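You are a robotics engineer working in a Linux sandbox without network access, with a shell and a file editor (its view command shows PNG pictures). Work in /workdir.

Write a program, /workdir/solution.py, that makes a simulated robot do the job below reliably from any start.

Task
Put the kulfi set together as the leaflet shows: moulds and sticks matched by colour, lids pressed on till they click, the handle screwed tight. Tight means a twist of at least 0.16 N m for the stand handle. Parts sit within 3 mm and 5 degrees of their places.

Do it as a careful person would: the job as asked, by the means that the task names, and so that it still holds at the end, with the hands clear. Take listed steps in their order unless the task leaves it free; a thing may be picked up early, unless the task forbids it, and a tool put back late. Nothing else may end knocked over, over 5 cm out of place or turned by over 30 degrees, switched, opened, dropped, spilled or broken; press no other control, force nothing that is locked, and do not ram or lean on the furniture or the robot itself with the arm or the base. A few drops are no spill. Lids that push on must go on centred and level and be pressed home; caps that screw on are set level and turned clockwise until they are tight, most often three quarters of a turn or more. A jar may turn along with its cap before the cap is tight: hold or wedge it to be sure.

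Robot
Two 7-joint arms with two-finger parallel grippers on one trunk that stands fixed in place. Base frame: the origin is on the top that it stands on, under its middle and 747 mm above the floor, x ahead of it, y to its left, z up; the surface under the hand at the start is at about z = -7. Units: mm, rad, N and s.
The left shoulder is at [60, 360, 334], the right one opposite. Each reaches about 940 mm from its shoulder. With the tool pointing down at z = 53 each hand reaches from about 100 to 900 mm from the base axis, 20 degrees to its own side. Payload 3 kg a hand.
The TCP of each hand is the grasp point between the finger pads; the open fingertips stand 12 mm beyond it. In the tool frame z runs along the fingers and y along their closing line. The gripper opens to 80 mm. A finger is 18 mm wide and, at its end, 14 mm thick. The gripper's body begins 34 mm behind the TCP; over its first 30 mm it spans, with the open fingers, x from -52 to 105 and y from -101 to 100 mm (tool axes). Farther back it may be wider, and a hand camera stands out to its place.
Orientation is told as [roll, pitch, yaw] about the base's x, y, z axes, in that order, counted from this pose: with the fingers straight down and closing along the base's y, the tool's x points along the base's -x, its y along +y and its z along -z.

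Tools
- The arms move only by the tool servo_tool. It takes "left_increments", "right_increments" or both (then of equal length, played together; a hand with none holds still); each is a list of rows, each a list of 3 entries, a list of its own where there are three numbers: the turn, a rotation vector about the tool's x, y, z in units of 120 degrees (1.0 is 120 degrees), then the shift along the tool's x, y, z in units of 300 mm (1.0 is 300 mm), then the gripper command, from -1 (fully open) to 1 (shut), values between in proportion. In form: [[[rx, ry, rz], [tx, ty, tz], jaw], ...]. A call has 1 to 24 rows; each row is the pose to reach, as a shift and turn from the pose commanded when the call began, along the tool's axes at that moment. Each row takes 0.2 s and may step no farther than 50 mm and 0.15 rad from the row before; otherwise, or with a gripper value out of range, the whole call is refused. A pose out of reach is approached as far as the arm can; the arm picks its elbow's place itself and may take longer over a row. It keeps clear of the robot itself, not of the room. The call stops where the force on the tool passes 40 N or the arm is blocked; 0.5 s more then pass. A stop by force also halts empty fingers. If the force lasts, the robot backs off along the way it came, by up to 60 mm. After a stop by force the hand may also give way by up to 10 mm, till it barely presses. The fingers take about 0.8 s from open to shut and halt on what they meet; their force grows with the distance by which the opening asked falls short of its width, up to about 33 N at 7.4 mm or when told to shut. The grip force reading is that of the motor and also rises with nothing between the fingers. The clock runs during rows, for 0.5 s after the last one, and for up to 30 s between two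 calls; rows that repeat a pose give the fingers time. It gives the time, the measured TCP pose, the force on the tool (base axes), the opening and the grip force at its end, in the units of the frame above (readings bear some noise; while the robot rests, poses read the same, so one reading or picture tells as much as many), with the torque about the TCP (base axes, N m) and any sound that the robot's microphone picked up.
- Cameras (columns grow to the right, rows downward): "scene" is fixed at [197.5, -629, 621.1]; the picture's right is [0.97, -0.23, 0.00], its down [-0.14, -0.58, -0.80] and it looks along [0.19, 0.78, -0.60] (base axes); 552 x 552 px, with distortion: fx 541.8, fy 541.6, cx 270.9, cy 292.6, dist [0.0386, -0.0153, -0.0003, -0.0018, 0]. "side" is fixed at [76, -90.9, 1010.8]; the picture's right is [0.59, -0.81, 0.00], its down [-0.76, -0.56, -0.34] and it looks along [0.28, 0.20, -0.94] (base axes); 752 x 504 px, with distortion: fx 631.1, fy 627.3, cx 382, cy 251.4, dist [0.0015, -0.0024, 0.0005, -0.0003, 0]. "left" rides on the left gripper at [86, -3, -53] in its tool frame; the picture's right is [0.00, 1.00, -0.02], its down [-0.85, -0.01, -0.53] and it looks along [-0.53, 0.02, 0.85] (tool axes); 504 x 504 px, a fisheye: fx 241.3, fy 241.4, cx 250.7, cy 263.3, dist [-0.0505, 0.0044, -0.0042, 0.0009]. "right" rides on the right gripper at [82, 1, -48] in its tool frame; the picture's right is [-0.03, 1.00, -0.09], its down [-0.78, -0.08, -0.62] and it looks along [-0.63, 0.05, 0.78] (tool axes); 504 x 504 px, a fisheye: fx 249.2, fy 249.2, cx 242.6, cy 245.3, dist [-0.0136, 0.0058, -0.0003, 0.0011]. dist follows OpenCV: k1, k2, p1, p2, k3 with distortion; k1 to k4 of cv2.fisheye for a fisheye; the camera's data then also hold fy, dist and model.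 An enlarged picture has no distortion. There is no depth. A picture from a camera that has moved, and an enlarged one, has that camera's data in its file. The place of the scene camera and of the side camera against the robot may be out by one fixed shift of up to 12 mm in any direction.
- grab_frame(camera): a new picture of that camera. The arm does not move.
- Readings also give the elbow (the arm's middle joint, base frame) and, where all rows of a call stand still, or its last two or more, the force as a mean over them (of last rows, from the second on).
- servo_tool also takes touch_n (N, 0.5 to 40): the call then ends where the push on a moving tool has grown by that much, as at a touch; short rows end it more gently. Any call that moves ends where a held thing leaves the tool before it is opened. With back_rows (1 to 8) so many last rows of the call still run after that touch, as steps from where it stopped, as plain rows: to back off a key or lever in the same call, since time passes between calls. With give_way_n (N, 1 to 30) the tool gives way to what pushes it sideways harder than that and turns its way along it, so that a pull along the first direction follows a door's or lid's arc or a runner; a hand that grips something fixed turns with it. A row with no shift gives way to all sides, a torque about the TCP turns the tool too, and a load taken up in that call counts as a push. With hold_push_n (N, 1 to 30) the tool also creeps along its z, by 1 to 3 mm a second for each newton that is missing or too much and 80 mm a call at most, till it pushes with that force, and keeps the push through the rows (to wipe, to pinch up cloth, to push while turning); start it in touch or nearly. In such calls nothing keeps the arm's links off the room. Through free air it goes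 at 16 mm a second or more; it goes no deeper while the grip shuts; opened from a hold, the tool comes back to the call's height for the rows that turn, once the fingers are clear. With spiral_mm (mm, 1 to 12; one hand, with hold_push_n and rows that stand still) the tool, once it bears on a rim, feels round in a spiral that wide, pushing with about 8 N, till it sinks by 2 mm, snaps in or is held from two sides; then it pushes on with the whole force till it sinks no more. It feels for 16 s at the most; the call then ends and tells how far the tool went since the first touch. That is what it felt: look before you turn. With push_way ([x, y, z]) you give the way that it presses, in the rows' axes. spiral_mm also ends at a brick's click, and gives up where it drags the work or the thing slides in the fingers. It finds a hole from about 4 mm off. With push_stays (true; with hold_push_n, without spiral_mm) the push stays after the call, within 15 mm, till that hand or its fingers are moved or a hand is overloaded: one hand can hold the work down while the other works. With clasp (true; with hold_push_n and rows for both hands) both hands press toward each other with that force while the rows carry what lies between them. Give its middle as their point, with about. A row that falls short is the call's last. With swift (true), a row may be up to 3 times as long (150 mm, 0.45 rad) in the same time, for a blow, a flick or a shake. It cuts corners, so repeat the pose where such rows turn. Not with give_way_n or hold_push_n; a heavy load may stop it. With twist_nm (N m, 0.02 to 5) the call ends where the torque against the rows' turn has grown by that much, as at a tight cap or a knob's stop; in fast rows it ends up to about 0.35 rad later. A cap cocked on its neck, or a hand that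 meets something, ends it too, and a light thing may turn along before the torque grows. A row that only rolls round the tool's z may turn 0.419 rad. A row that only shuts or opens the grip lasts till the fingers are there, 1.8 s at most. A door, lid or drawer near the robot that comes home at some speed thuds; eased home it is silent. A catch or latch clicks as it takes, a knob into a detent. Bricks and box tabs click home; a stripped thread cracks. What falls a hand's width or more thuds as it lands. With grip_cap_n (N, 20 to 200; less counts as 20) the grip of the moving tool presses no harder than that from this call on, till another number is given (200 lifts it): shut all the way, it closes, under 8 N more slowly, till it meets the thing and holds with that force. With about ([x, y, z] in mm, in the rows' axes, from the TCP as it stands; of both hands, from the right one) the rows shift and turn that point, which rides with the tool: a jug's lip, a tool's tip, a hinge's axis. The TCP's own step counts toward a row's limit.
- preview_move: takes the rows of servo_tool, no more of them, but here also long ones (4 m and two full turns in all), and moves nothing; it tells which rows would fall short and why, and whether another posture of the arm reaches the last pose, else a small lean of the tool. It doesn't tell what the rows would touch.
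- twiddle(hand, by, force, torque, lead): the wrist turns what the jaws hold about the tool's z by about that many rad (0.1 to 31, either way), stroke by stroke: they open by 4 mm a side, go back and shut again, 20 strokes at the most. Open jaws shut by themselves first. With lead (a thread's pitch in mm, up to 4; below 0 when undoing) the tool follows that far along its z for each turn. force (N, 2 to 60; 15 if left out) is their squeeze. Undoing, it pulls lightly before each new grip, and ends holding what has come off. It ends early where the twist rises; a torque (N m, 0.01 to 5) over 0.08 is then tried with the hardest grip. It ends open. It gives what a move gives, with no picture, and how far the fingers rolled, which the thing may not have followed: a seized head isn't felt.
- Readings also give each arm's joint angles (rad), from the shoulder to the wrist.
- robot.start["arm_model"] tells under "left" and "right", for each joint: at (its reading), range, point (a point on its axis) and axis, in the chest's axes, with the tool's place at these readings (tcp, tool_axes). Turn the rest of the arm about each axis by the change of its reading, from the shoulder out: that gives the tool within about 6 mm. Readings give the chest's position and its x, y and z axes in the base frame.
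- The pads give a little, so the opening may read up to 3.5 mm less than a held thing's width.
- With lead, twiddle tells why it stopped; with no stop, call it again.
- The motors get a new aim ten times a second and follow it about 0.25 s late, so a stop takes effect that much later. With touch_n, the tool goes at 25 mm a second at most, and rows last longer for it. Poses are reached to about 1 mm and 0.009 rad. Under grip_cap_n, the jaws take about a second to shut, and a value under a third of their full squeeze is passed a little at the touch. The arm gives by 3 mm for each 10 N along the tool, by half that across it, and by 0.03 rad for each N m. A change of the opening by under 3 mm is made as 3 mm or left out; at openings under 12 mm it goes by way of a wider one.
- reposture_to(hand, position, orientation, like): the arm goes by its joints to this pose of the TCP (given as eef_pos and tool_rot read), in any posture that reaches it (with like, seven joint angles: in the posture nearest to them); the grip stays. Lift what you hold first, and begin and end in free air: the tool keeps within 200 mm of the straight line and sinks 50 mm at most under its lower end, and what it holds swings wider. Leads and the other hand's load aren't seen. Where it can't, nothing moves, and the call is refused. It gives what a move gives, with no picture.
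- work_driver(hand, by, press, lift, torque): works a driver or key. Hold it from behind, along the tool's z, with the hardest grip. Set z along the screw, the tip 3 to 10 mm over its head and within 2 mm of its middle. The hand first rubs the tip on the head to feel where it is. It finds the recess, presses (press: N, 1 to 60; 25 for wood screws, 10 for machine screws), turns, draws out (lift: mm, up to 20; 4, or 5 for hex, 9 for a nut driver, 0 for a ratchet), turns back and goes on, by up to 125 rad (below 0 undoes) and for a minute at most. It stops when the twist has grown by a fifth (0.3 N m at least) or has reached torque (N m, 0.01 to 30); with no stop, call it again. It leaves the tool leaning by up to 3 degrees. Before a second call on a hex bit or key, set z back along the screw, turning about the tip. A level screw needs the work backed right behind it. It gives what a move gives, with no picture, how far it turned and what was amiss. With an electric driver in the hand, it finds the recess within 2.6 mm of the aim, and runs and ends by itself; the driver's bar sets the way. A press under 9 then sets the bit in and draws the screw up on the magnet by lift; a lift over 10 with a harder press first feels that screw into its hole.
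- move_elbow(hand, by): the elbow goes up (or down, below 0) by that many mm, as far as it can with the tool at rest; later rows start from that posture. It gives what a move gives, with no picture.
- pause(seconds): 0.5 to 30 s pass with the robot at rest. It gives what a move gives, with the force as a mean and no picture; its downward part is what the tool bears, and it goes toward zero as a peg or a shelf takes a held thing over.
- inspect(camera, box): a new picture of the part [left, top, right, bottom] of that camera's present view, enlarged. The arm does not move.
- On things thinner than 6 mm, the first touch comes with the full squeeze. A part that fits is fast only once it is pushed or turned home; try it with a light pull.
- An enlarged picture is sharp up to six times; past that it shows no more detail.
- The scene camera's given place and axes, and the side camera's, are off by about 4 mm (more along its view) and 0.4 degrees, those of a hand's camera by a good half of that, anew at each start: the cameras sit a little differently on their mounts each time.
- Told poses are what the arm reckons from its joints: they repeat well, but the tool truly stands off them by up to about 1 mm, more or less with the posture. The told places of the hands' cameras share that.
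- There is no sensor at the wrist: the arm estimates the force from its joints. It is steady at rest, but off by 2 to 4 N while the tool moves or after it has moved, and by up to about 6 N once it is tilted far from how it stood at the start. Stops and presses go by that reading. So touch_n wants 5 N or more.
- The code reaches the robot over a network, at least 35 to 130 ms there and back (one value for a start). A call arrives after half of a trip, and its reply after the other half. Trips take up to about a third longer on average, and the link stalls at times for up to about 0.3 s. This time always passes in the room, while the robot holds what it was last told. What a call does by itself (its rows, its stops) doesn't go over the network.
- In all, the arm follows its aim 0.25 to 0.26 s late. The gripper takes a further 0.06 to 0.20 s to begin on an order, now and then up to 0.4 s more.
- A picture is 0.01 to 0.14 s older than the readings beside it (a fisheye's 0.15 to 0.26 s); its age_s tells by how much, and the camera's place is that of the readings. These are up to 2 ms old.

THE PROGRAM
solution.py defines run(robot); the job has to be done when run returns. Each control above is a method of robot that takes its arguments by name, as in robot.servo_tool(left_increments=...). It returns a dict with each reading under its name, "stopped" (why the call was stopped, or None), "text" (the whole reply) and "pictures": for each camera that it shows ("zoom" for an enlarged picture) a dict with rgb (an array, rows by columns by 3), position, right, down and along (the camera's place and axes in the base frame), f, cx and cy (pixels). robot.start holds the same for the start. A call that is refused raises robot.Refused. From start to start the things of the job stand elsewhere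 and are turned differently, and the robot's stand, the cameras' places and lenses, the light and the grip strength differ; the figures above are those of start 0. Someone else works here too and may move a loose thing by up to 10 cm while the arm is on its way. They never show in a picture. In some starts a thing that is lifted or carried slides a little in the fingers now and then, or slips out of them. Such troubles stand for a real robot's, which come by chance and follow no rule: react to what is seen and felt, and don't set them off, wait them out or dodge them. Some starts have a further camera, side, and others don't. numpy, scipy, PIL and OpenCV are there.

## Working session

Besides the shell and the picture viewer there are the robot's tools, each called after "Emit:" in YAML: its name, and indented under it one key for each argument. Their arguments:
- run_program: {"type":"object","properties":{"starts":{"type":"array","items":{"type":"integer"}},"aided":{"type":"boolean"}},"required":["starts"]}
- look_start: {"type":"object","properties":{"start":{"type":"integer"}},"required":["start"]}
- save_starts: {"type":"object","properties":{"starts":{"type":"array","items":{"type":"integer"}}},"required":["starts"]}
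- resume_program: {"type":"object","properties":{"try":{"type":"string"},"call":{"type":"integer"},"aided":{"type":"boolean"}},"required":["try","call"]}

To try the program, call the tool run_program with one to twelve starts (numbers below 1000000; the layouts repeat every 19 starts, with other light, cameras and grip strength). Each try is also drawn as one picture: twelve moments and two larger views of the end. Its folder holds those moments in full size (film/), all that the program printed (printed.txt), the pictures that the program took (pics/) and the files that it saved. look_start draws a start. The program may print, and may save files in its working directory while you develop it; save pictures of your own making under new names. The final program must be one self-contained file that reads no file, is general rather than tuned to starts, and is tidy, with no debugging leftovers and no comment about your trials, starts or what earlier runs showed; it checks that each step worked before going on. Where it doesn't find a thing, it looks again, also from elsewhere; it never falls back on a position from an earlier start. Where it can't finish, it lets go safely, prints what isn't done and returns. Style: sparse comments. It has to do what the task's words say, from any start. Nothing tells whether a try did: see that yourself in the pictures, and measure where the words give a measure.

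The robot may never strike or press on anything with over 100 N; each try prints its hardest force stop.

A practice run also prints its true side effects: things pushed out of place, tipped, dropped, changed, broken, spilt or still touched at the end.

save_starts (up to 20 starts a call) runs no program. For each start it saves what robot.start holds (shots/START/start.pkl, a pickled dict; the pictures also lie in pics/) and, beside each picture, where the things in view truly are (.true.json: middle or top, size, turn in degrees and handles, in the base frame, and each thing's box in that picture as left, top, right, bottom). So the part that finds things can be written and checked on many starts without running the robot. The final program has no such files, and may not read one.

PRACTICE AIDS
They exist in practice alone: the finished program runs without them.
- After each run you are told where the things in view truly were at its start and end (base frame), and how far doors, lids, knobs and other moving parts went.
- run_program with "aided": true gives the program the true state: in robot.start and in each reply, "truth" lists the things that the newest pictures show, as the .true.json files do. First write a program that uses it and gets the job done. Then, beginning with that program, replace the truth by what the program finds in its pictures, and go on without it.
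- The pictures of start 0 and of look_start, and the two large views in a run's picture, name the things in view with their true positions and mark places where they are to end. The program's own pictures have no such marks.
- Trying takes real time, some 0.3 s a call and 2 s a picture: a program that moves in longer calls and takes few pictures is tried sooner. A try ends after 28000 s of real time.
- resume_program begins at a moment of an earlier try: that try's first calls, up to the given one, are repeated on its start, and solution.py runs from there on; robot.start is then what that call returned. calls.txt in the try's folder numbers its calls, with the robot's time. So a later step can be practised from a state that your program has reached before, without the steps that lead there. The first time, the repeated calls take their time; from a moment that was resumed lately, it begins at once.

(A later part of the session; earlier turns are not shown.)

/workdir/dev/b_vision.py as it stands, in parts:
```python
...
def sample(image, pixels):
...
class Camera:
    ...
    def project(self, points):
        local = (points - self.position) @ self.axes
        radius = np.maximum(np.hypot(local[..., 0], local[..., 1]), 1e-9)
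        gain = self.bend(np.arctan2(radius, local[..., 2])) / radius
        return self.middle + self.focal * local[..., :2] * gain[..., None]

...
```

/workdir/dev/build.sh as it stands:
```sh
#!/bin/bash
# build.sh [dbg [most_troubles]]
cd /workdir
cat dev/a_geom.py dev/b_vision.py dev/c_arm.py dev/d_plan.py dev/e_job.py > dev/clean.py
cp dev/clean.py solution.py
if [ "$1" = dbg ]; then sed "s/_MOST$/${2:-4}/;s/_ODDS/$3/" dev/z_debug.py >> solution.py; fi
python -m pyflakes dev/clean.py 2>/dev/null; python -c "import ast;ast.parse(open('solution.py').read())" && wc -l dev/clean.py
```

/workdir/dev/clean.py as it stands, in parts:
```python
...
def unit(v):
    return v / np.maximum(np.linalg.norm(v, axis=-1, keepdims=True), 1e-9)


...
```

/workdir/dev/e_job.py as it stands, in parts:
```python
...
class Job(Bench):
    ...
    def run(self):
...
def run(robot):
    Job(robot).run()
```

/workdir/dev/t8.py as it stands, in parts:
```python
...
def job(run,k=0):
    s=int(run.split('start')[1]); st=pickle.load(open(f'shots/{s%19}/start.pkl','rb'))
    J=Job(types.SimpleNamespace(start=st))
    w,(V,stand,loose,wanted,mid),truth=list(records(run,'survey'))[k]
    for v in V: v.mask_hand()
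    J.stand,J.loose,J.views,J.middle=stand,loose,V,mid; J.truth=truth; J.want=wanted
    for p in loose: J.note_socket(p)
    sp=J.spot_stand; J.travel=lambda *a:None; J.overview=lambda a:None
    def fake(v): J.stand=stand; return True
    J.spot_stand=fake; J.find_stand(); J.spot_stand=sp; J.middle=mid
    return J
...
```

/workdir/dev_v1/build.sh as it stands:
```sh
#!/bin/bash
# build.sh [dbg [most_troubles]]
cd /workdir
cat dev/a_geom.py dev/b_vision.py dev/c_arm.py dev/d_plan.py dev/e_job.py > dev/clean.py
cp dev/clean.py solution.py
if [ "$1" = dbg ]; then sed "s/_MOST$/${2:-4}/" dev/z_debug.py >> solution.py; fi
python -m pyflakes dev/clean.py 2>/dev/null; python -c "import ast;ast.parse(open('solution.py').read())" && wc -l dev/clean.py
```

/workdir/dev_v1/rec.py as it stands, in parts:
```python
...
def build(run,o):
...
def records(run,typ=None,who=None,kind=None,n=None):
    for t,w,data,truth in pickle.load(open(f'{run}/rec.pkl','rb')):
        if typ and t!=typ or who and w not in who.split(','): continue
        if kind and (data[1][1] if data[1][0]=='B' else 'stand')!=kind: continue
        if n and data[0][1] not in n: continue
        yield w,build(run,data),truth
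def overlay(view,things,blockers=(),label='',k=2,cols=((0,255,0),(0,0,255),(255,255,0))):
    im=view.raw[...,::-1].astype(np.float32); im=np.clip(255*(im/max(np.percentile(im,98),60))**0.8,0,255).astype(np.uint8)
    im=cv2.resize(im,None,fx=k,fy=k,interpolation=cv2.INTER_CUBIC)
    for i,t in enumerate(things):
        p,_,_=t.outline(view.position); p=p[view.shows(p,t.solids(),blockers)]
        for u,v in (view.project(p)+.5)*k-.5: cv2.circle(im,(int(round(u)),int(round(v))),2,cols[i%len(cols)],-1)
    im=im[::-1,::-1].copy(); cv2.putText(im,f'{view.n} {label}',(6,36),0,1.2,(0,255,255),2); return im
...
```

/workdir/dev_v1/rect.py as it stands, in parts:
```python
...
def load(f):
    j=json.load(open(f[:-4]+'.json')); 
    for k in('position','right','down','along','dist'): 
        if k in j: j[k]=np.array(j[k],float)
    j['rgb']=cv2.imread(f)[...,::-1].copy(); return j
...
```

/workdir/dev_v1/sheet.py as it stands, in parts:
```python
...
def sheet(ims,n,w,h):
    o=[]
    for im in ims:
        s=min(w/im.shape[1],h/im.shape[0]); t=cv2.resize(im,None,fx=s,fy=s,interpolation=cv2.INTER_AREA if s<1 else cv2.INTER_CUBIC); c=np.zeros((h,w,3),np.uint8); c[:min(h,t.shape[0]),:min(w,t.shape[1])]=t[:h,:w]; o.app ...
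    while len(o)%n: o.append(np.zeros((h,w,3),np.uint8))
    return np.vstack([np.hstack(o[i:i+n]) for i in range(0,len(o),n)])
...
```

View /workdir/my/a.png

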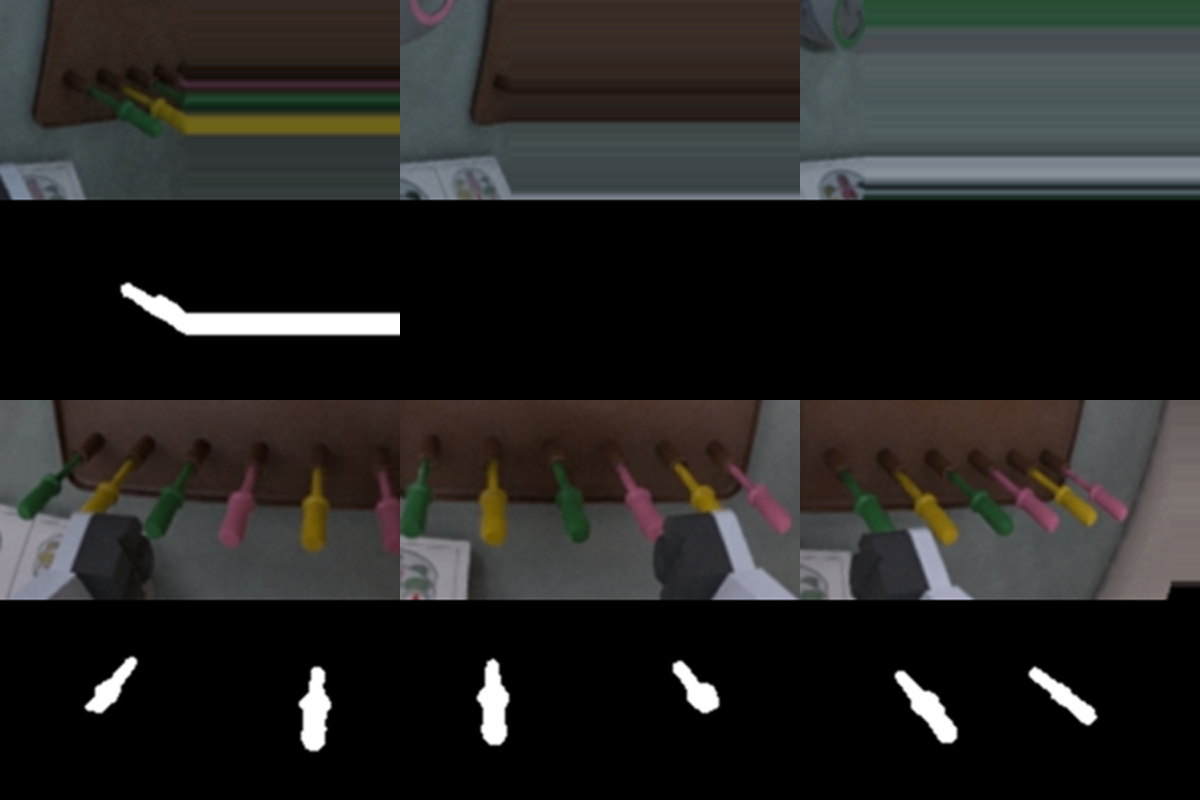

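Emit:
run_program:
  starts: [4,7,8,9,12,17]
  aided: true

```text
start 4: the program ran to its end; ended at 3338 s after 2121 calls; force stops 0; side effects: none; picture: runs/017_start4/film.png
truly, at the start (base frame, mm): kulfi stand middle [344.0, 177.0, 33.0], turned -79.0 degrees; yellow kulfi mould middle [350.0, 485.0, 36.0], turned -142.0 degrees; yellow kulfi stick middle [427.0, -8.0, 53.0], turned -85.0 degrees; green kulfi mould middle [299.0, 455.0, 36.0], turned 88.0 degrees; green kulfi stick middle [435.0, -94.0, 53.0], turned -85.0 degrees; pink kulfi mould middle [403.0, 546.0, 36.0], turned -86.0 degrees; pink kulfi stick middle [423.0, 34.0, 53.0], turned -85.0 degrees; yellow kulfi mould middle [352.0, 385.0, 36.0], turned -94.0 degrees; yellow kulfi stick middle [440.0, -137.0, 53.0], turned -85.0 degrees; green kulfi mould middle [296.0, 380.0, 36.0], turned 94.0 degrees; green kulfi stick middle [444.0, -180.0, 53.0], turned -85.0 degrees; pink kulfi mould middle [303.0, 543.0, 36.0], turned 140.0 degrees; pink kulfi stick middle [431.0, -52.0, 53.0], turned -85.0 degrees; stand handle middle [461.0, 432.0, 41.0], turned 49.0 degrees; mould lid middle [334.0, -58.0, 4.0], turned -169.0 degrees; mould lid middle [246.0, -3.0, 4.0], turned 179.0 degrees
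truly, at the end (base frame, mm): kulfi stand middle [343.0, 178.0, 33.0], turned -80.0 degrees; yellow kulfi mould middle [354.0, 116.0, 40.0], turned 173.0 degrees; yellow kulfi stick middle [427.0, -8.0, 53.0], turned -85.0 degrees; green kulfi mould middle [284.0, 200.0, 40.0], turned -82.0 degrees; green kulfi stick middle [435.0, -94.0, 53.0], turned -85.0 degrees; pink kulfi mould middle [84.0, 194.0, 8.0], turned 108.0 degrees; pink kulfi stick middle [423.0, 34.0, 53.0], turned -85.0 degrees; yellow kulfi mould middle [332.0, 239.0, 40.0], turned -66.0 degrees; yellow kulfi stick middle [440.0, -137.0, 53.0], turned -85.0 degrees; green kulfi mould middle [403.0, 157.0, 40.0], turned 75.0 degrees; green kulfi stick middle [444.0, -180.0, 53.0], turned -85.0 degrees; pink kulfi mould middle [390.0, 218.0, 40.0], turned -173.0 degrees; pink kulfi stick middle [431.0, -52.0, 53.0], turned -85.0 degrees; stand handle middle [343.0, 178.0, 111.0], turned 99.0 degrees; mould lid middle [334.0, -58.0, 4.0], turned -169.0 degrees; mould lid middle [246.0, -3.0, 4.0], turned 179.0 degrees
Looking again: the pink mould does not go in.
Looking again: the pink mould slipped out of the fingers.
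Looking again: what looked like the pink mould is something else.
Looking again: what looked like the pink mould is something else.
Looking again: the yellow mould slipped out of the fingers.
Looking again: the right arm did not get there (out of reach).
Looking again: the right arm did not get there (out of reach).
Looking again: the right arm did not get there (out of reach).
Looking again: the green mould slipped out of the fingers.
Looking again: the hand met something beside the green mould.
Looking again: the right arm did not get there (out of reach).
Looking again: the right arm did not get there (out of reach).
Looking again: the right arm did not get there (out of reach).
Looking again: the right arm did not get there (out of reach).
Looking again: the right arm did not get there (out of reach).
Looking again: the right arm did not get there (out of reach).
Looking again: the right arm did not get there (out of reach).
Looking again: the right arm did not get there (out of reach).
Looking again: the right arm did not get there (out of reach).
Looking again: no further mould is to be seen.
Looking again: the right arm did not get there (out of reach).
Looking again: the right arm did not get there (out of reach).
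Not done: pink mould, white lid, white lid, white lid, white lid, white lid, white lid, pink stick, yellow stick, green stick, pink stick, yellow stick, green stick.
calls 2121 time 3338.2

start 7: the program ran to its end; ended at 1944 s after 1088 calls; force stops 2, the hardest at 40 N; side effects: none; picture: runs/017_start7/film.png
truly, at the start (base frame, mm): kulfi stand middle [386.0, 187.0, 43.0], turned -101.0 degrees; yellow kulfi mould middle [391.0, 540.0, 46.0], turned 178.0 degrees; yellow kulfi stick middle [455.0, -30.0, 63.0], turned -92.0 degrees; green kulfi mould middle [373.0, 349.0, 46.0], turned 119.0 degrees; green kulfi stick middle [449.0, -121.0, 63.0], turned -92.0 degrees; pink kulfi mould middle [418.0, 451.0, 46.0], turned -107.0 degrees; pink kulfi stick middle [456.0, 15.0, 63.0], turned -92.0 degrees; yellow kulfi mould middle [293.0, 344.0, 46.0], turned -110.0 degrees; yellow kulfi stick middle [449.0, -166.0, 63.0], turned -92.0 degrees; green kulfi mould middle [309.0, 412.0, 46.0], turned -69.0 degrees; green kulfi stick middle [447.0, -213.0, 63.0], turned -92.0 degrees; pink kulfi mould middle [318.0, 551.0, 46.0], turned -90.0 degrees; pink kulfi stick middle [453.0, -74.0, 63.0], turned -92.0 degrees; stand handle middle [460.0, 393.0, 51.0], turned -85.0 degrees; mould lid middle [390.0, -86.0, 11.0], turned -65.0 degrees; mould lid middle [252.0, 4.0, 11.0], turned -39.0 degrees
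truly, at the end (base frame, mm): kulfi stand middle [387.0, 187.0, 43.0], turned -102.0 degrees; yellow kulfi mould middle [372.0, 123.0, 50.0], turned 84.0 degrees; yellow kulfi stick middle [455.0, -30.0, 63.0], turned -92.0 degrees; green kulfi mould middle [435.0, 142.0, 50.0], turned 119.0 degrees; green kulfi stick middle [449.0, -121.0, 63.0], turned -92.0 degrees; pink kulfi mould middle [450.0, 206.0, 50.0], turned -66.0 degrees; pink kulfi stick middle [456.0, 15.0, 63.0], turned -92.0 degrees; yellow kulfi mould middle [275.0, 223.0, 16.0], turned -47.0 degrees; yellow kulfi stick middle [449.0, -166.0, 63.0], turned -92.0 degrees; green kulfi mould middle [338.0, 232.0, 50.0], turned -157.0 degrees; green kulfi stick middle [447.0, -213.0, 63.0], turned -92.0 degrees; pink kulfi mould middle [324.0, 167.0, 50.0], turned 38.0 degrees; pink kulfi stick middle [453.0, -74.0, 63.0], turned -92.0 degrees; stand handle middle [387.0, 187.0, 125.0], turned -151.0 degrees; mould lid middle [390.0, -86.0, 11.0], turned -65.0 degrees; mould lid middle [252.0, 4.0, 11.0], turned -39.0 degrees
Looking again: the yellow mould slipped out of the fingers.
Looking again: the yellow mould slipped out of the fingers.
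Looking again: the yellow mould slipped out of the fingers.
Looking again: no mould can be reached.
Looking again: no mould can be reached.
Looking again: no mould can be reached.
Looking again: no mould can be reached.
Looking again: no mould can be reached.
Looking again: the right arm did not get there (out of reach).
Looking again: the right arm did not get there (out of reach).
Looking again: the right arm did not get there (out of reach).
Looking again: the right arm did not get there (out of reach).
Looking again: the right arm did not get there (out of reach).
Looking again: the right arm did not get there (out of reach).
Looking again: the right arm did not get there (out of reach).
Looking again: the right arm did not get there (out of reach).
Looking again: the right arm did not get there (out of reach).
Looking again: the right arm did not get there (out of reach).
Looking again: the right arm did not get there (out of reach).
Looking again: the right arm did not get there (out of reach).
Looking again: the right arm did not get there (out of reach).
Looking again: the right arm did not get there (out of reach).
Not done: yellow mould, white lid, white lid, white lid, white lid, white lid, white lid, pink stick, yellow stick, green stick, pink stick, yellow stick, green stick.
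calls 1088 time 1943.5

start 8: the program ran to its end; ended at 2115 s after 1247 calls; force stops 0; side effects: none; picture: runs/017_start8/film.png
truly, at the start (base frame, mm): kulfi stand middle [338.0, 164.0, 43.0], turned -103.0 degrees; yellow kulfi mould middle [372.0, 440.0, 46.0], turned -113.0 degrees; yellow kulfi stick middle [458.0, -45.0, 63.0], turned -89.0 degrees; green kulfi mould middle [304.0, 569.0, 46.0], turned 165.0 degrees; green kulfi stick middle [456.0, -135.0, 63.0], turned -89.0 degrees; pink kulfi mould middle [430.0, 520.0, 46.0], turned -21.0 degrees; pink kulfi stick middle [456.0, 0.0, 63.0], turned -89.0 degrees; yellow kulfi mould middle [305.0, 467.0, 46.0], turned 15.0 degrees; yellow kulfi stick middle [459.0, -181.0, 63.0], turned -89.0 degrees; green kulfi mould middle [360.0, 351.0, 46.0], turned 44.0 degrees; green kulfi stick middle [460.0, -227.0, 63.0], turned -89.0 degrees; pink kulfi mould middle [264.0, 362.0, 46.0], turned 76.0 degrees; pink kulfi stick middle [457.0, -88.0, 63.0], turned -89.0 degrees; stand handle middle [456.0, 379.0, 51.0], turned 148.0 degrees; mould lid middle [360.0, -95.0, 11.0], turned 160.0 degrees; mould lid middle [250.0, -32.0, 11.0], turned -68.0 degrees
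truly, at the end (base frame, mm): kulfi stand middle [326.0, 163.0, 43.0], turned -105.0 degrees; yellow kulfi mould middle [529.0, 544.0, 25.0], turned -56.0 degrees; yellow kulfi stick middle [458.0, -45.0, 63.0], turned -89.0 degrees; green kulfi mould middle [372.0, 116.0, 50.0], turned 42.0 degrees; green kulfi stick middle [456.0, -135.0, 63.0], turned -89.0 degrees; pink kulfi mould middle [390.0, 181.0, 50.0], turned -70.0 degrees; pink kulfi stick middle [456.0, 0.0, 63.0], turned -89.0 degrees; yellow kulfi mould middle [343.0, 226.0, 50.0], turned 42.0 degrees; yellow kulfi stick middle [459.0, -181.0, 63.0], turned -89.0 degrees; green kulfi mould middle [280.0, 209.0, 50.0], turned -16.0 degrees; green kulfi stick middle [460.0, -227.0, 63.0], turned -89.0 degrees; pink kulfi mould middle [262.0, 146.0, 50.0], turned -62.0 degrees; pink kulfi stick middle [457.0, -88.0, 63.0], turned -89.0 degrees; stand handle middle [326.0, 163.0, 125.0], turned 105.0 degrees; mould lid middle [360.0, -95.0, 11.0], turned 160.0 degrees; mould lid middle [250.0, -32.0, 11.0], turned -68.0 degrees
Looking again: the blue handle slipped out of the fingers.
Looking again: the yellow mould slipped out of the fingers.
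Looking again: the green mould slipped out of the fingers.
Looking again: there is no place for the yellow mould.
Looking again: there is no place for the yellow mould.
Looking again: there is no place for the yellow mould.
Looking again: there is no place for the yellow mould.
Looking again: there is no place for the yellow mould.
Looking again: there is no place for the yellow mould.
Looking again: there is no place for the yellow mould.
Looking again: there is no place for the yellow mould.
Looking again: there is no place for the yellow mould.
Looking again: there is no place for the yellow mould.
Looking again: there is no place for the yellow mould.
Looking again: there is no place for the yellow mould.
Looking again: there is no place for the yellow mould.
Looking again: there is no place for the yellow mould.
Looking again: there is no place for the yellow mould.
Looking again: there is no place for the yellow mould.
Looking again: there is no place for the yellow mould.
Looking again: there is no place for the yellow mould.
Looking again: there is no place for the yellow mould.
Not done: yellow mould, white lid, white lid, white lid, white lid, white lid, white lid, pink stick, yellow stick, green stick, pink stick, yellow stick, green stick.
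calls 1247 time 2115.1

start 9: the program ran to its end; ended at 2259 s after 1352 calls; force stops 0; side effects: none; picture: runs/017_start9/film.png
truly, at the start (base frame, mm): kulfi stand middle [363.0, 182.0, 43.0], turned -85.0 degrees; yellow kulfi mould middle [400.0, 576.0, 46.0], turned 39.0 degrees; yellow kulfi stick middle [443.0, -37.0, 63.0], turned -88.0 degrees; green kulfi mould middle [272.0, 498.0, 46.0], turned -31.0 degrees; green kulfi stick middle [449.0, -127.0, 63.0], turned -88.0 degrees; pink kulfi mould middle [303.0, 571.0, 46.0], turned -135.0 degrees; pink kulfi stick middle [442.0, 7.0, 63.0], turned -88.0 degrees; yellow kulfi mould middle [284.0, 383.0, 46.0], turned 90.0 degrees; yellow kulfi stick middle [448.0, -171.0, 63.0], turned -88.0 degrees; green kulfi mould middle [373.0, 458.0, 46.0], turned 114.0 degrees; green kulfi stick middle [452.0, -217.0, 63.0], turned -88.0 degrees; pink kulfi mould middle [367.0, 389.0, 46.0], turned -138.0 degrees; pink kulfi stick middle [446.0, -80.0, 63.0], turned -88.0 degrees; stand handle middle [471.0, 406.0, 51.0], turned -96.0 degrees; mould lid middle [350.0, -121.0, 12.0], turned -9.0 degrees; mould lid middle [243.0, -5.0, 12.0], turned 104.0 degrees
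truly, at the end (base frame, mm): kulfi stand middle [363.0, 182.0, 43.0], turned -85.0 degrees; yellow kulfi mould middle [400.0, 576.0, 46.0], turned 39.0 degrees; yellow kulfi stick middle [443.0, -37.0, 63.0], turned -88.0 degrees; green kulfi mould middle [272.0, 498.0, 46.0], turned -31.0 degrees; green kulfi stick middle [449.0, -127.0, 63.0], turned -88.0 degrees; pink kulfi mould middle [303.0, 571.0, 46.0], turned -135.0 degrees; pink kulfi stick middle [442.0, 7.0, 63.0], turned -88.0 degrees; yellow kulfi mould middle [284.0, 383.0, 46.0], turned 90.0 degrees; yellow kulfi stick middle [448.0, -171.0, 63.0], turned -88.0 degrees; green kulfi mould middle [373.0, 458.0, 46.0], turned 114.0 degrees; green kulfi stick middle [452.0, -217.0, 63.0], turned -88.0 degrees; pink kulfi mould middle [367.0, 389.0, 46.0], turned -138.0 degrees; pink kulfi stick middle [446.0, -80.0, 63.0], turned -88.0 degrees; stand handle middle [445.0, 301.0, 17.0], turned 19.0 degrees; mould lid middle [350.0, -121.0, 12.0], turned -9.0 degrees; mould lid middle [243.0, -5.0, 12.0], turned 104.0 degrees
Looking again: the blue handle slipped out of the fingers.
Looking again: no handle can be reached.
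Looking again: no handle can be reached.
Looking again: no handle can be reached.
Looking again: no handle can be reached.
Looking again: no handle can be reached.
Looking again: no handle can be reached.
Looking again: no handle can be reached.
Looking again: no handle can be reached.
Looking again: no handle can be reached.
Looking again: no handle can be reached.
Looking again: no handle can be reached.
Looking again: no handle can be reached.
Looking again: no handle can be reached.
Looking again: no handle can be reached.
Looking again: no handle can be reached.
Looking again: no handle can be reached.
Looking again: no handle can be reached.
Looking again: no handle can be reached.
Looking again: no handle can be reached.
Looking again: no handle can be reached.
Looking again: no handle can be reached.
Not done: blue handle, pink mould, yellow mould, green mould, pink mould, yellow mould, green mould, white lid, white lid, white lid, white lid, white lid, white lid, pink stick, yellow stick, green stick, pink stick, yellow stick, green stick.
calls 1352 time 2258.6

start 12: the program ran to its end; ended at 3607 s after 2169 calls; force stops 0; side effects: none; picture: runs/017_start12/film.png
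truly, at the start (base frame, mm): kulfi stand middle [386.0, 130.0, 34.0], turned -89.0 degrees; yellow kulfi mould middle [371.0, -29.0, 37.0], turned 92.0 degrees; yellow kulfi stick middle [539.0, 465.0, 52.0], turned -100.0 degrees; green kulfi mould middle [368.0, -218.0, 37.0], turned 99.0 degrees; green kulfi stick middle [525.0, 385.0, 52.0], turned -100.0 degrees; pink kulfi mould middle [276.0, -210.0, 37.0], turned 48.0 degrees; pink kulfi stick middle [546.0, 506.0, 52.0], turned -100.0 degrees; yellow kulfi mould middle [289.0, -37.0, 37.0], turned -145.0 degrees; yellow kulfi stick middle [519.0, 344.0, 52.0], turned -100.0 degrees; green kulfi mould middle [345.0, -136.0, 37.0], turned -163.0 degrees; green kulfi stick middle [512.0, 304.0, 52.0], turned -100.0 degrees; pink kulfi mould middle [283.0, -136.0, 37.0], turned -43.0 degrees; pink kulfi stick middle [533.0, 424.0, 52.0], turned -100.0 degrees; stand handle middle [432.0, -182.0, 42.0], turned -148.0 degrees; mould lid middle [439.0, 401.0, 5.0], turned -38.0 degrees; mould lid middle [377.0, 519.0, 5.0], turned -109.0 degrees
truly, at the end (base frame, mm): kulfi stand middle [386.0, 129.0, 34.0], turned -93.0 degrees; yellow kulfi mould middle [390.0, 188.0, 40.0], turned -68.0 degrees; yellow kulfi stick middle [540.0, 467.0, 52.0], turned -99.0 degrees; green kulfi mould middle [337.0, 163.0, 40.0], turned -14.0 degrees; green kulfi stick middle [527.0, 386.0, 52.0], turned -99.0 degrees; pink kulfi mould middle [333.0, 103.0, 40.0], turned -101.0 degrees; pink kulfi stick middle [546.0, 507.0, 52.0], turned -99.0 degrees; yellow kulfi mould middle [383.0, 70.0, 40.0], turned -136.0 degrees; yellow kulfi stick middle [520.0, 346.0, 52.0], turned -99.0 degrees; green kulfi mould middle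 [435.0, 97.0, 40.0], turned 172.0 degrees; green kulfi stick middle [513.0, 305.0, 52.0], turned -99.0 degrees; pink kulfi mould middle [439.0, 155.0, 40.0], turned -14.0 degrees; pink kulfi stick middle [533.0, 426.0, 52.0], turned -99.0 degrees; stand handle middle [386.0, 129.0, 107.0], turned -171.0 degrees; mould lid middle [550.0, 168.0, 3.0], turned 90.0 degrees; mould lid middle [390.0, 188.0, 80.0], turned -87.0 degrees
Looking again: the yellow mould slipped out of the fingers.
Looking again: the green mould slipped out of the fingers.
Looking again: the yellow mould slipped out of the fingers.
Looking again: the green mould is not where it was.
Looking again: what looked like the green mould is something else.
Looking again: the pink mould is not where it was.
Looking again: the green mould does not go in.
Looking again: the green mould is not where it was.
Looking again: the white lid slipped out of the fingers.
Looking again: the white lid slipped out of the fingers.
Looking again: the white lid slipped out of the fingers.
Looking again: the white lid is not where it was.
Looking again: the white lid is not where it was.
Looking again: the white lid is not where it was.
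Looking again: no lid can be reached.
Looking again: no lid can be reached.
Looking again: no lid can be reached.
Looking again: no lid can be reached.
Looking again: no lid can be reached.
Looking again: no lid can be reached.
Looking again: no lid can be reached.
Looking again: no lid can be reached.
Not done: white lid, white lid, pink stick, yellow stick, green stick, pink stick, yellow stick, green stick.
calls 2169 time 3607.3

start 17: the program ran to its end; ended at 2670 s after 1592 calls; force stops 0; side effects: none; picture: runs/017_start17/film.png
truly, at the start (base frame, mm): kulfi stand middle [304.0, -117.0, 34.0], turned 75.0 degrees; yellow kulfi mould middle [291.0, -273.0, 37.0], turned 159.0 degrees; yellow kulfi stick middle [462.0, 229.0, 53.0], turned -90.0 degrees; green kulfi mould middle [364.0, -300.0, 37.0], turned -153.0 degrees; green kulfi stick middle [463.0, 144.0, 53.0], turned -90.0 degrees; pink kulfi mould middle [257.0, -437.0, 37.0], turned 64.0 degrees; pink kulfi stick middle [461.0, 271.0, 53.0], turned -90.0 degrees; yellow kulfi mould middle [263.0, -349.0, 37.0], turned 47.0 degrees; yellow kulfi stick middle [462.0, 103.0, 53.0], turned -90.0 degrees; green kulfi mould middle [352.0, -448.0, 37.0], turned 122.0 degrees; green kulfi stick middle [462.0, 61.0, 53.0], turned -90.0 degrees; pink kulfi mould middle [349.0, -394.0, 37.0], turned 42.0 degrees; pink kulfi stick middle [463.0, 187.0, 53.0], turned -90.0 degrees; stand handle middle [425.0, -399.0, 42.0], turned 139.0 degrees; mould lid middle [409.0, 157.0, 5.0], turned -69.0 degrees; mould lid middle [280.0, 234.0, 5.0], turned 114.0 degrees
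truly, at the end (base frame, mm): kulfi stand middle [303.0, -120.0, 34.0], turned 72.0 degrees; yellow kulfi mould middle [322.0, -62.0, 41.0], turned 158.0 degrees; yellow kulfi stick middle [462.0, 229.0, 53.0], turned -90.0 degrees; green kulfi mould middle [262.0, -75.0, 41.0], turned -71.0 degrees; green kulfi stick middle [463.0, 144.0, 53.0], turned -90.0 degrees; pink kulfi mould middle [284.0, -476.0, 13.0], turned 67.0 degrees; pink kulfi stick middle [461.0, 271.0, 53.0], turned -90.0 degrees; yellow kulfi mould middle [284.0, -177.0, 41.0], turned 8.0 degrees; yellow kulfi stick middle [462.0, 103.0, 53.0], turned -90.0 degrees; green kulfi mould middle [344.0, -166.0, 41.0], turned 166.0 degrees; green kulfi stick middle [462.0, 61.0, 53.0], turned -90.0 degrees; pink kulfi mould middle [244.0, -133.0, 41.0], turned 97.0 degrees; pink kulfi stick middle [463.0, 187.0, 53.0], turned -90.0 degrees; stand handle middle [303.0, -120.0, 110.0], turned 162.0 degrees; mould lid middle [409.0, 157.0, 5.0], turned -69.0 degrees; mould lid middle [280.0, 234.0, 5.0], turned 114.0 degrees
Looking again: the blue handle slipped out of the fingers.
Looking again: the pink mould slipped out of the fingers.
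Looking again: the pink mould slipped out of the fingers.
Looking again: no mould can be reached.
Looking again: no mould can be reached.
Looking again: no mould can be reached.
Looking again: no mould can be reached.
Looking again: no mould can be reached.
Looking again: no mould can be reached.
Looking again: no mould can be reached.
Looking again: no mould can be reached.
Looking again: no mould can be reached.
Looking again: no mould can be reached.
Looking again: no mould can be reached.
Looking again: no mould can be reached.
Looking again: no mould can be reached.
Looking again: no mould can be reached.
Looking again: no mould can be reached.
Looking again: no mould can be reached.
Looking again: no mould can be reached.
Looking again: no mould can be reached.
Looking again: no mould can be reached.
Not done: pink mould, white lid, white lid, white lid, white lid, white lid, white lid, pink stick, yellow stick, green stick, pink stick, yellow stick, green stick.
calls 1592 time 2669.6
```

```bash
cd /workdir
cat > dev/ev.sh <<'E'
#!/bin/bash
# ev.sh run [from to]: compact event list
awk -v a=${2:-0} -v b=${3:-99999} '{n=substr($1,2)+0} n>=a && n<=b' $1/log.txt | grep -E "PLAN|TROUBLE|DROP|STAGE|BOOK|!!|NUDGE|PASS|Error|File" | grep -v "snap\|fingers rolled\|slipped out\|left the tool\|^.*servo_tool  \['heard: thud'\]$" | sed -E 's/^\[([0-9]+) [0-9]+s\] */\1 /; s/ q \[.*//; s/ cpu.*//; s/ w[0-9.]+ / /; s/ az1.00//; s/ home .*/ home/; s/ +/ /g; s/\.[0-9]?([] ])/\1/g; s/(pink|yellow|green|white|blue) (mould|lid|stick|handle)/\1-\2/; s/hand out of reach, approached as far as the arm can: row[0-9, ]*//; s/!! servo_tool//; s/ err.*//' | cut -c1-${W:-110} | awk '{k=$0; sub(/^[0-9]+ /,"",k); if(k!=p && k!=pp) print; pp=p; p=k}'
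E
chmod +x dev/ev.sh; W=210 dev/ev.sh runs/017_start4 200 1500
```

```text
251 TROUBLE the pink-mould does not go in
310 BOOK pink-mould home
310 PLAN green-mould [299 455 -4] left lean36 cost3.4/0.6
359 BOOK green-mould home
359 PLAN pink-mould [402 544 -4] left lean12 cost5.0/0.2
376 DROP pink-mould [338 171 252]
432 TROUBLE what looked like the pink-mould is something else
565 PLAN yellow-mould [351 384 -4] left lean24 cost5.4/0.4
591 DROP yellow-mould [332 238 251]
658 BOOK yellow-mould home
677  ['right (row 22: the arm would meet the other arm; short by 2 mm and 0.07 rad)', [-0.382, -0.374, -0.354, 2.525, -0.154, 0.976, -0.625], [1.271, 0.161, 0.063, 2.276, 0.503, 0.759, 0.171], [366.7, 645.5, 30
678 TROUBLE the right arm did not get there (out of reach)
729  ['right (row 22: the arm would meet the other arm; short by 2 mm and 0.052 rad)', [-0.367, -0.372, -0.37, 2.527, -0.161, 0.969, -0.623], [1.534, 0.164, -0.204, 2.271, 0.541, 0.771, 0.155], [367.8, 646.1, 2
821  ['right (row 22: the arm would meet the other arm; short by 3 mm and 0.122 rad)', [-0.483, -0.36, -0.255, 2.525, -0.112, 0.969, -0.658], [1.401, 0.169, -0.07, 2.265, 0.52, 0.766, 0.119], [367.6, 645.6, 300
898 PLAN green-mould [295 378 -4] right lean-12 cost5.2/1.6
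915 DROP green-mould [294 380 252]
1019 BOOK green-mould loose [27 37 10] tilt87
1019 PLAN green-mould [359 277 8] az0.04 left lean-70 cost12.5/2.9
1032 TROUBLE the hand met something beside the green-mould
1128  ['right (row 22: the arm would meet the other arm; short by 4 mm and 0.157 rad)', [-0.464, -0.363, -0.274, 2.529, -0.122, 0.967, -0.651], [0.833, 0.183, 0.506, 2.278, 0.417, 0.735, 0.157], [367.3, 645.8, 
1129 TROUBLE the right arm did not get there (out of reach)
1180  ['right (row 22: the arm would meet the other arm; short by 2 mm and 0.07 rad)', [-0.428, -0.361, -0.311, 2.525, -0.133, 0.969, -0.644], [1.066, 0.166, 0.265, 2.276, 0.469, 0.754, 0.192], [367.9, 646.0, 2
1232  ['right (row 22: the arm would meet the other arm; short by 3 mm and 0.105 rad)', [-0.445, -0.365, -0.295, 2.529, -0.127, 0.969, -0.648], [1.381, 0.175, -0.049, 2.264, 0.522, 0.768, 0.119], [366.7, 645.6,
1324  ['right (row 22: the arm would meet the other arm; short by 3 mm and 0.122 rad)', [-0.532, -0.353, -0.208, 2.524, -0.091, 0.967, -0.679], [1.168, 0.171, 0.168, 2.267, 0.478, 0.757, 0.143], [368.2, 646.3, 
1376  ['right (row 22: the arm would meet the other arm; short by 3 mm and 0.105 rad)', [-0.52, -0.354, -0.223, 2.524, -0.091, 0.969, -0.679], [1.484, 0.171, -0.15, 2.265, 0.531, 0.773, 0.12], [367.4, 646.3, 30
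1468  ['right (row 22: the arm would meet the other arm; short by 2 mm and 0.087 rad)', [-0.6, -0.349, -0.141, 2.522, -0.063, 0.97, -0.702], [1.374, 0.171, -0.038, 2.267, 0.515, 0.759, 0.15], [367.9, 646.0, 300
```

```bash
cd /workdir && awk '/^\[2[2-5][0-9] /' runs/017_start4/log.txt | cut -c1-120 | head -12; grep "^\[677" runs/017_start4/log.txt | cut -c270-; grep -h "refined pink mould\|refined green mould" runs/017_start4/log.txt | cut -c1-130| sed -n '1,9p'; for s in 7 8 9 12 17; do echo "== $s"; W=90 dev/ev.sh runs/017_start$s | head -48 | grep -v " home" | paste -sd'|' | sed 's/PLAN //g; s/TROUBLE/T/g; s/mould/m/g;s/white-//g'; done
```

```text
[222 421s]   fit locate_held pink mould q0.41 d[ 0.4  0.3 -0.4] tilt0.8/2.9 err[ 6.2 -3.4 -4.4] tt5
[222 421s]   fit locate_stand stand q0.99 d[0.5 0.3 0. ] yaw0.0 err[ 0.5 -0.9] tt0
[222 421s]  SEAT pink mould 0 q [0.41, -0.34, -0.02, 2.62, 0.05, 1.07, 0.23]
[226 430s]   fit locate_held pink mould q0.44 d[-0.7  0.7 -0.5] tilt0.9/1.0 err[-0.6 -2.6  0.5] tt5
[229 431s]   fit locate_held pink mould q0.41 d[0.6 0.4 0.1] tilt0.5/4.9 err[10.1 -3.9 -5.6] tt5
[230 431s]   fit locate_stand stand q0.97 d[0.3 0.5 0. ] yaw-0.1 err[ 0.8 -0.5] tt0
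[232 439s]   feel 6 touch left over [ 0.4 -0.2 10.6] F [ 0.7 -1.3  0.7]
[235 442s]   fit locate_held pink mould q0.49 d[ 0.3  0.5 -0.2] tilt0.5/0.4 err[-0.5 -2.4 -0.3] tt4
[238 443s]   fit locate_held pink mould q0.44 d[ 0.8  0.2 -0.3] tilt0.4/3.7 err[ 7.  -3.4 -4.7] tt4
[239 443s]   fit locate_stand stand q0.97 d[-0.1 -0.   0. ] yaw0.0 err[ 0.7 -0.5] tt0
[241 451s]   feel 6 touch left over [ 0.1 -0.2 10.4] F [ 0.6 -0.9  2. ]
[244 454s]   fit locate_held pink mould q0.49 d[ 0.5  0.3 -0.3] tilt0.5/0.5 err[-0.6 -1.7 -0.2] tt4
, 0.171], [366.7, 645.5, 300.7], [146.3, 162.4, 189.2]]
[413 699s]   refined pink mould 6 0.88(0.89)[ 84. 194.   8.]t85 0.66(0.82)[ 95. 186.  26.]t111 0.65(0.79)[ 84. 191.  10.]t103
[432 729s]   refined pink mould 3 0.47(0.70)[ 82. 195.   8.]t87
[466 771s]   refined pink mould 6 0.87(0.88)[ 84. 194.   8.]t85 0.71(0.88)[ 94. 186.  24.]t110 0.64(0.80)[ 98. 180.  27.]t112
[488 809s]   refined pink mould 3 0.47(0.70)[ 83. 195.  10.]t87
[522 851s]   refined pink mould 6 0.93(1.00)[ 84. 194.   8.]t85 0.67(0.79)[ 94. 189.  17.]t97 0.64(0.78)[ 96. 182.  31.]t118
[565 903s]   refined pink mould 14 0.88(0.94)[ 84. 194.   8.]t85 0.62(0.80)[103. 181.  29.]t111 0.60(0.81)[104. 178.  28.]t60
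[633 1012s]   refined pink mould 6 0.90(0.94)[ 84. 194.   8.]t85 0.71(0.88)[ 93. 187.  24.]t110 0.67(0.83)[ 92. 189.  15.]t76
[711 1140s]   refined pink mould 6 0.93(0.97)[ 84. 194.   8.]t85 0.70(0.85)[ 94. 186.  24.]t110 0.68(0.75)[ 85. 190.   3.]t86
[763 1216s]   refined pink mould 6 0.65(0.80)[ 91. 193.  22.]t104 0.65(0.80)[ 99. 185.  30.]t115 0.63(0.86)[ 98. 183.  22.]t62
== 7
125 blue-handle [458 391 1] left lean0 cost0.0/0.0|164 yellow-m [390 538 1] left lean12 cost0.5/0.2|185 DROP yellow-m [372 121 274]|245 green-m [373 348 1] left lean12 cost0.5/0.2|278 pink-m [417 449 1] left lean12 cost0.7/0.2|310 yellow-m [293 343 1] right lean12 cost2.1/1.5|331 DROP yellow-m [292 342 124]|369 green-m [308 410 1] right lean-24 cost2.2/1.0|413 yellow-m [291 343 1] left lean36 cost3.8/0.6|432 DROP yellow-m [294 343 124]|537 BOOK yellow-m loose [-32 25 6] tilt84|537 pink-m [318 550 1] left lean0 cost4.2/0.8|575 T no m can be reached|631 BOOK yellow-m loose [-31 26 6] tilt84|688 BOOK yellow-m loose [-32 24 6] tilt84|693 !! reposture_to [[-0.014, -0.461, -0.73, 2.512, -0.36, 1.016, -0.496], [0.278, -0.454,|750 BOOK yellow-m loose [-32 24 6 ] tilt84|750 T no m can be reached|807 BOOK yellow-m loose [-32 24 6] tilt84|847  ['right (row 1: joint 1 at its end (1 is at the shoulder); short by 7 mm and 0.035 ra|848 T the right arm did not get there (out of reach)|854 !! reposture_to stopped (right hand): the arm was blocked [[-0.026, -0.457, -0.723, 2.|895  ['right (row 1: joint 1 at its end (1 is at the shoulder); short by 7 mm and 0.035 ra|896 T the right arm did not get there (out of reach)|902 !! reposture_to stopped (right hand): the arm was blocked [[-0.033, -0.461, -0.716, 2.|943  ['right (row 1: joint 1 at its end (1 is at the shoulder); short by 5 mm and 0.017 ra|944 T the right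 arm did not get there (out of reach)|950 !! reposture_to stopped (right hand): the arm was blocked [[-0.038, -0.459, -0.714, 2.|991  ['right (row 1: joint 1 at its end (1 is at the shoulder); short by 8 mm and 0.035 ra|992 T the right arm did not get there (out of reach)|998 !! reposture_to stopped (right hand): the arm was blocked (hand on something outside) |1001  ['right (row 4: joint 1 at its end (1 is at the shoulder); short by 6 mm and 0.017 r|1002 T the right arm did not get there (out of reach)|1007 !! reposture_to stopped (right hand): the arm was blocked [[-0.058, -0.45, -0.693, 2.|1010  ['right (row 7: joint 1 at its end (1 is at the shoulder); short by 7 mm and 0.017 r|1011 T the right arm did not get there (out of reach)|1016 !! reposture_to stopped (right hand): the arm was blocked (hand on something outside)|1019  ['right (row 5: joint 1 at its end (1 is at the shoulder); short by 6 mm and 0.017 r|1020 T the right arm did not get there (out of reach)|1025 !! reposture_to stopped (right hand): the arm was blocked (hand on something outside)|1028  ['right (row 6: joint 1 at its end (1 is at the shoulder); short by 6 mm and 0.017 r|1029 T the right arm did not get there (out of reach)
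== 8
127 blue-handle [454 378 2] left lean0 cost0.1/0.0|142 DROP blue-handle [456 379 193]|198 BOOK blue-handle loose [ 32 36 -22] tilt0|198 blue-handle [370 199 52] right lean0 cost0.0/0.0|237 pink-m [429 519 2] left lean12 cost0.4/0.2|279 green-m [304 567 2] left lean12 cost0.5/0.2|312 yellow-m [372 438 2] left lean12 cost0.6/0.2|328 DROP yellow-m [373 439 273]|390 BOOK yellow-m loose [17 84 20] tilt93|390 green-m [359 350 2] right lean-12 cost1.4/0.5|418 DROP green-m [290 214 273]|480 BOOK yellow-m loose [17 85 20] tilt93|504 BOOK green-m loose [-0 3 0] tilt0|504 pink-m [264 360 2] left lean36 cost1.4/0.8|542 green-m [290 216 6] right lean12 cost3.1/1.3|580 yellow-m [305 465 2] left lean48 cost4.3/0.8|617 yellow-m [373 311 26] az-0.06 left lean-106 cost11.4/2.3|642 T there is no place for the yellow-m
== 9
127 blue-handle [468 403 3 ] left lean0 cost0.0/0.0|141 DROP blue-handle [470 406 128]|201 BOOK blue-handle loose [ 68 165 -57] tilt91|201 T no handle can be reached|429 BOOK blue-handle loose [ 68 165 -56] tilt91|543 BOOK blue-handle loose [ 68 165 -57] tilt91|598 !! reposture_to [[0.267, -0.452, 0.014, 2.566, 0.007, 1.028, 0.278], [-0.003, -0.356, |604 BOOK blue-handle loose [ 68 165 -57] tilt91|604 T no handle can be reached|775 BOOK blue-handle loose [ 68 165 -56] tilt91|832 BOOK blue-handle loose [ 68 165 -57] tilt91|946 BOOK blue-handle loose [ 68 165 -56] tilt91|1003 BOOK blue-handle loose [ 68 165 -57 ] tilt91|1060 BOOK blue-handle loose [ 67 165 -57] tilt91|1174 BOOK blue-handle loose [ 68 165 -57] tilt91|1288 BOOK blue-handle loose [ 68 165 -57 ] tilt91|1343 !! reposture_to [[0.269, -0.456, 0.012, 2.569, 0.003, 1.025, 0.278], [-0.178, -0.349,|1349 BOOK blue-handle loose [ 68 164 -57] tilt91|1349 T no handle can be reached
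== 12
126 blue-handle [ 432 -181 -2] right lean0 cost0.0/0.0|154 DROP blue-handle [387 129 168]|162 yellow-m [371 -30 -2] right lean12 cost0.4/0.2|178 DROP yellow-m [372 -28 242]|214 yellow-m [289 -37 -2] left lean12 cost0.4/0.2|247 pink-m [ 282 -137 -2] right lean12 cost0.5/0.2|284 green-m [ 346 -135 -2] right lean12 cost0.5/0.2|299 DROP green-m [ 345 -134 243]|360 BOOK green-m loose [ 17 -29 42 ] tilt0|360 yellow-m [375 -18 -2] left lean-12 cost3.2/0.2|381 DROP yellow-m [374 -17 244]|441 BOOK yellow-m loose [ -3 179 9] tilt79|464 BOOK green-m loose [ 17 -29 41] tilt0|464 green-m [ 369 -217 -2] right lean0 cost4.8/0.1|471 T the green-m is not where it was|525 BOOK yellow-m loose [ -4 179 8] tilt79|546 BOOK green-m loose [-129 -210 10 ] tilt84|566 T what looked like the green-m is something else|623 BOOK yellow-m loose [ -3 178 9] tilt79|644 BOOK green-m loose [-129 -211 9] tilt84|668 BOOK green-m loose [ 17 -29 42 ] tilt0|668 pink-m [ 277 -211 -2] left lean12 cost5.3/0.4|710 T the pink-m is not where it was|769 BOOK yellow-m loose [ -4 179 9] tilt79|790 BOOK green-m loose [-129 -210 10 ] tilt84|814 BOOK green-m loose [ 17 -28 42] tilt0|834 green-m [353 132 42] right lean36 cost5.5/0.8|897 T the green-m does not go in|951 BOOK yellow-m loose [ -4 178 8] tilt79|972 BOOK green-m loose [-129 -211 10] tilt84|986 STAGE green-m [ 392 -206 -4]|998 green-m [ 391 -205 -3] left lean-12 cost2.2/0.2|1010 T the green-m is not where it was|1070 BOOK yellow-m loose [ -5 179 9 ] tilt79|1091 BOOK green-m loose [-129 -210 10] tilt84|1116 BOOK green-m loose [ 17 -248 9] tilt84|1116 green-m [ 253 -141 10] az0.10 left lean78 cost7.8/0.1|1142 STAGE green-m [278 -66 -4]|1151 green-m [277 -66 -4 ] left lean-12 cost2.2/0.3|1184 green-m [ 399 -179 9] az0.09 right lean91 cost10.5/0.3|1213 STAGE green-m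 [ 282 -198 -4]|1225 green-m [ 281 -198 -2] left lean0 cost4.6/0.0
== 17
127 blue-handle [ 422 -398 -3 ] right lean0 cost0.1/0.0|144 DROP blue-handle [ 424 -398 117]|180 blue-handle [ 421 -400 -3 ] right lean0 cost1.4/0.0|222 green-m [ 363 -301 -3 ] right lean12 cost0.5/0.2|255 green-m [ 352 -448 -3 ] right lean12 cost0.6/0.3|288 pink-m [ 347 -394 -3 ] right lean12 cost0.6/0.4|302 DROP pink-m [ 349 -393 113]|360 BOOK pink-m loose [ 54 -240 10] tilt84|360 yellow-m [ 289 -274 -3 ] right lean24 cost1.0/0.5|394 pink-m [ 338 -419 9] az0.10 right lean-42 cost8.2/0.8|417 STAGE pink-m [ 368 -293 -5 ]|426 pink-m [ 368 -293 -2] left lean12 cost0.9/0.6|465 yellow-m [ 262 -350 -3] right lean36 cost5.9/0.7|501 pink-m [ 255 -438 -3] right lean36 cost7.9/0.6|517 DROP pink-m [ 259 -437 248]|577 BOOK pink-m loose [ 39 -314 10 ] tilt85|577 T no m can be reached|633 BOOK pink-m loose [ 38 -314 10 ] tilt85|689 BOOK pink-m loose [ 38 -314 10] tilt85|913 BOOK pink-m loose [ 38 -314 9] tilt85|969 BOOK pink-m loose [ 38 -315 10] tilt85|1025 BOOK pink-m loose [ 38 -314 10] tilt85|1249 BOOK pink-m loose [ 38 -314 10 ] tilt85|1258 !! reposture_to [[0.08, -0.351, -0.054, 2.531, -0.03, 0.958, 0.051], [0.284, -0.452, |1309 BOOK pink-m loose [ 38 -314 10] tilt85|1309 T no m can be reached|1365 BOOK pink-m loose [ 39 -314 10] tilt85|1421 BOOK pink-m loose [ 37 -314 10] tilt85|1477 BOOK pink-m loose [ 38 -314 10] tilt85|1589 BOOK pink-m loose [ 38 -315 10] tilt85
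```

```bash
cd /workdir && W=100 dev/ev.sh runs/017_start12 1300 1900| paste -sd'|' | sed 's/PLAN //g; s/TROUBLE/T/g;s/white-//g'; awk '/^\[(70[5-9]|710|87[0-9]|99[0-9]|100[0-9]|1010) /' runs/017_start12/log.txt | cut -c1-110; cat > dev/sv.py <<'E'
# sv.py run:k:x,y ... crops of survey views around a point, with found parts
from t8 import *
ims=[]
for a in sys.argv[1:]:
    run,k,*xy=a.split(':'); run='runs/'+run.replace('_','_start')
    if k[0]=='n':
        for w,(v,thing,moves,bl,pivot,out,q),truth in list(records(run,'fit',n=[int(k[1:])]))[:1]: ims.append(overlay(v,[out],bl,f'{a[:6]} q{q:.2f}'))
        continue
    d=[r for r in pickle.load(open(f'{run}/rec.pkl','rb')) if r[0]=='survey'][int(k)]; V,stand,loose,_,mid=build(run,d[2]); p=np.r_[eval(xy[0]),30]
    v=max(V,key=lambda v:unit(v.position-p)[2]*sample(v.free,v.project(p[None]))[0]); u=(v.project(p)+.5)*3
    im=overlay(v,loose,k=3,cols=[(0,255,0)],r=0)[::-1,::-1].copy(); im=cv2.getRectSubPix(im,(520,520),tuple(u))[::-1,::-1].copy(); cv2.putText(im,a,(6,24),0,.8,(0,255,255),2); ims.append(im)
cv2.imwrite('my/a.png',sheet(ims,min(4,len(ims)),390,390))
E
sed -i 's/k=2,cols=/k=2,r=2,cols=/; s/int(round(v))),2,cols/int(round(v))),r,cols/' dev/rec.py; sed -i "s/    w,(V,stand,loose,wanted,mid),truth=list(records(run,'survey'))\[k\]/    d=[r for r in pickle.load(open(f'{run}\/rec.pkl','rb')) if r[0]=='survey'][k]; (V,stand,loose,wanted,mid),truth=build(run,d[2]),d[3]/" dev/t8.py
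python dev/sv.py 017_4:n226 017_4:2:84,194 017_7:4:275,223 017_9:1:445,301 017_17:-1:284,-476 017_12:-1:550,168 017_12:-1:386,130 017_12:n1010
```

```text
1300 yellow-mould [ 282 -198 -2] left lean0 cost5.7/0.0|1339 BOOK yellow-mould home|1339 lid [431 485 -2] left lean0 cost0.5/0.0|1375 BOOK lid home|1375 lid [442 326 -2] left lean0 cost0.6/0.0|1391 DROP lid [439 328 60]|1428 lid [441 401 -2] left lean0 cost0.5/0.0|1449 DROP lid [440 401 192]|1485 lid [438 329 -2] left lean0 cost0.9/0.0|1506 DROP lid [438 329 193]|1513 !! reposture_to [[0.29, -0.454, -0.007, 2.567, -0.005, 1.028, 0.284], [-0.12, -0.347, -0.143, 2|1547 lid [422 290 -2] right lean0 cost1.2/0.8|1554 T the lid is not where it was|1588 lid [377 520 -2] left lean0 cost2.5/0.1|1623 BOOK lid home|1623 lid [422 290 -2] right lean0 cost2.8/2.4|1636 T the lid is not where it was|1673 lid [350 446 -2] left lean12 cost5.0/0.2|1696 STAGE lid [ 406 -178 -4]|1705 lid [ 406 -178 -2] right lean0 cost0.4/0.0|1745 BOOK lid home|1745 lid [346 329 -2] right lean-12 cost5.4/0.3|1768 STAGE lid [ 406 -178 -4]|1777 lid [ 406 -178 -2] right lean0 cost0.6/0.0|1812 BOOK lid home|1812 lid [551 170 -2] right lean12 cost7.0/2.0|1819 T the lid is not where it was|1874 BOOK lid loose [109 14 -60 ] tilt164|1874 T no lid can be reached
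[705 1227s]   feel 6 touch left over [-0.2  0.1  7. ] F [0.5 0.7 0.2]
[709 1231s]   fit locate_stand stand q0.96 d[-0.3  0.2  0. ] yaw-0.0 err[-0.2  0.5] tt0
[710 1231s]   fit locate pink mould q0.00 d[0. 0. 0.] tilt0.0/0.0 err[-0.3  0.8 -0.3] tt0
[710 1231s] TROUBLE the pink mould is not where it was
[872 1506s]   fit locate_held green mould q0.63 d[-0.3  0.4 -0.3] tilt0.7/0.6 err[ 10.5 -11.7  -2. ] tt24
[875 1507s]   fit locate_held green mould q0.67 d[-0.1 -0.  -0. ] tilt0.3/33.0 err[-1.3  3.3  4.4] tt24
[876 1507s]   fit locate_stand stand q0.93 d[-1.1  0.5  0. ] yaw-0.1 err[ 0.8 -0.3] tt0
[878 1512s]   feel 6 touch left over [ 0.6  0.  49.1] F [ 1.3 -0.1  2.7]
[990 1685s]   fit locate_held green mould q0.65 d[ 0.5  0.3 -0.2] tilt1.0/1.0 err[-11.3  -8.2  -2.2] tt23
[993 1686s]   fit locate_held green mould q0.57 d[ 1.8  0.7 -0.7] tilt1.2/1.4 err[-10.6  -9.1  -3.8] tt23
[995 1692s]   feel 6 touch left over [-0.4  0.3  8.9] F [-1.4 -0.9  2.3]
[998 1696s] PLAN green mould [ 391.7 -205.7   -3.4] az1.00 left lean-12 w41.0 cost2.2/0.2 cpu1
[1010 1721s]   fit locate green mould q0.11 d[-1.8 -8.7  2.8] tilt0.0/0.0
[1010 1721s] TROUBLE the green mould is not where it was
```

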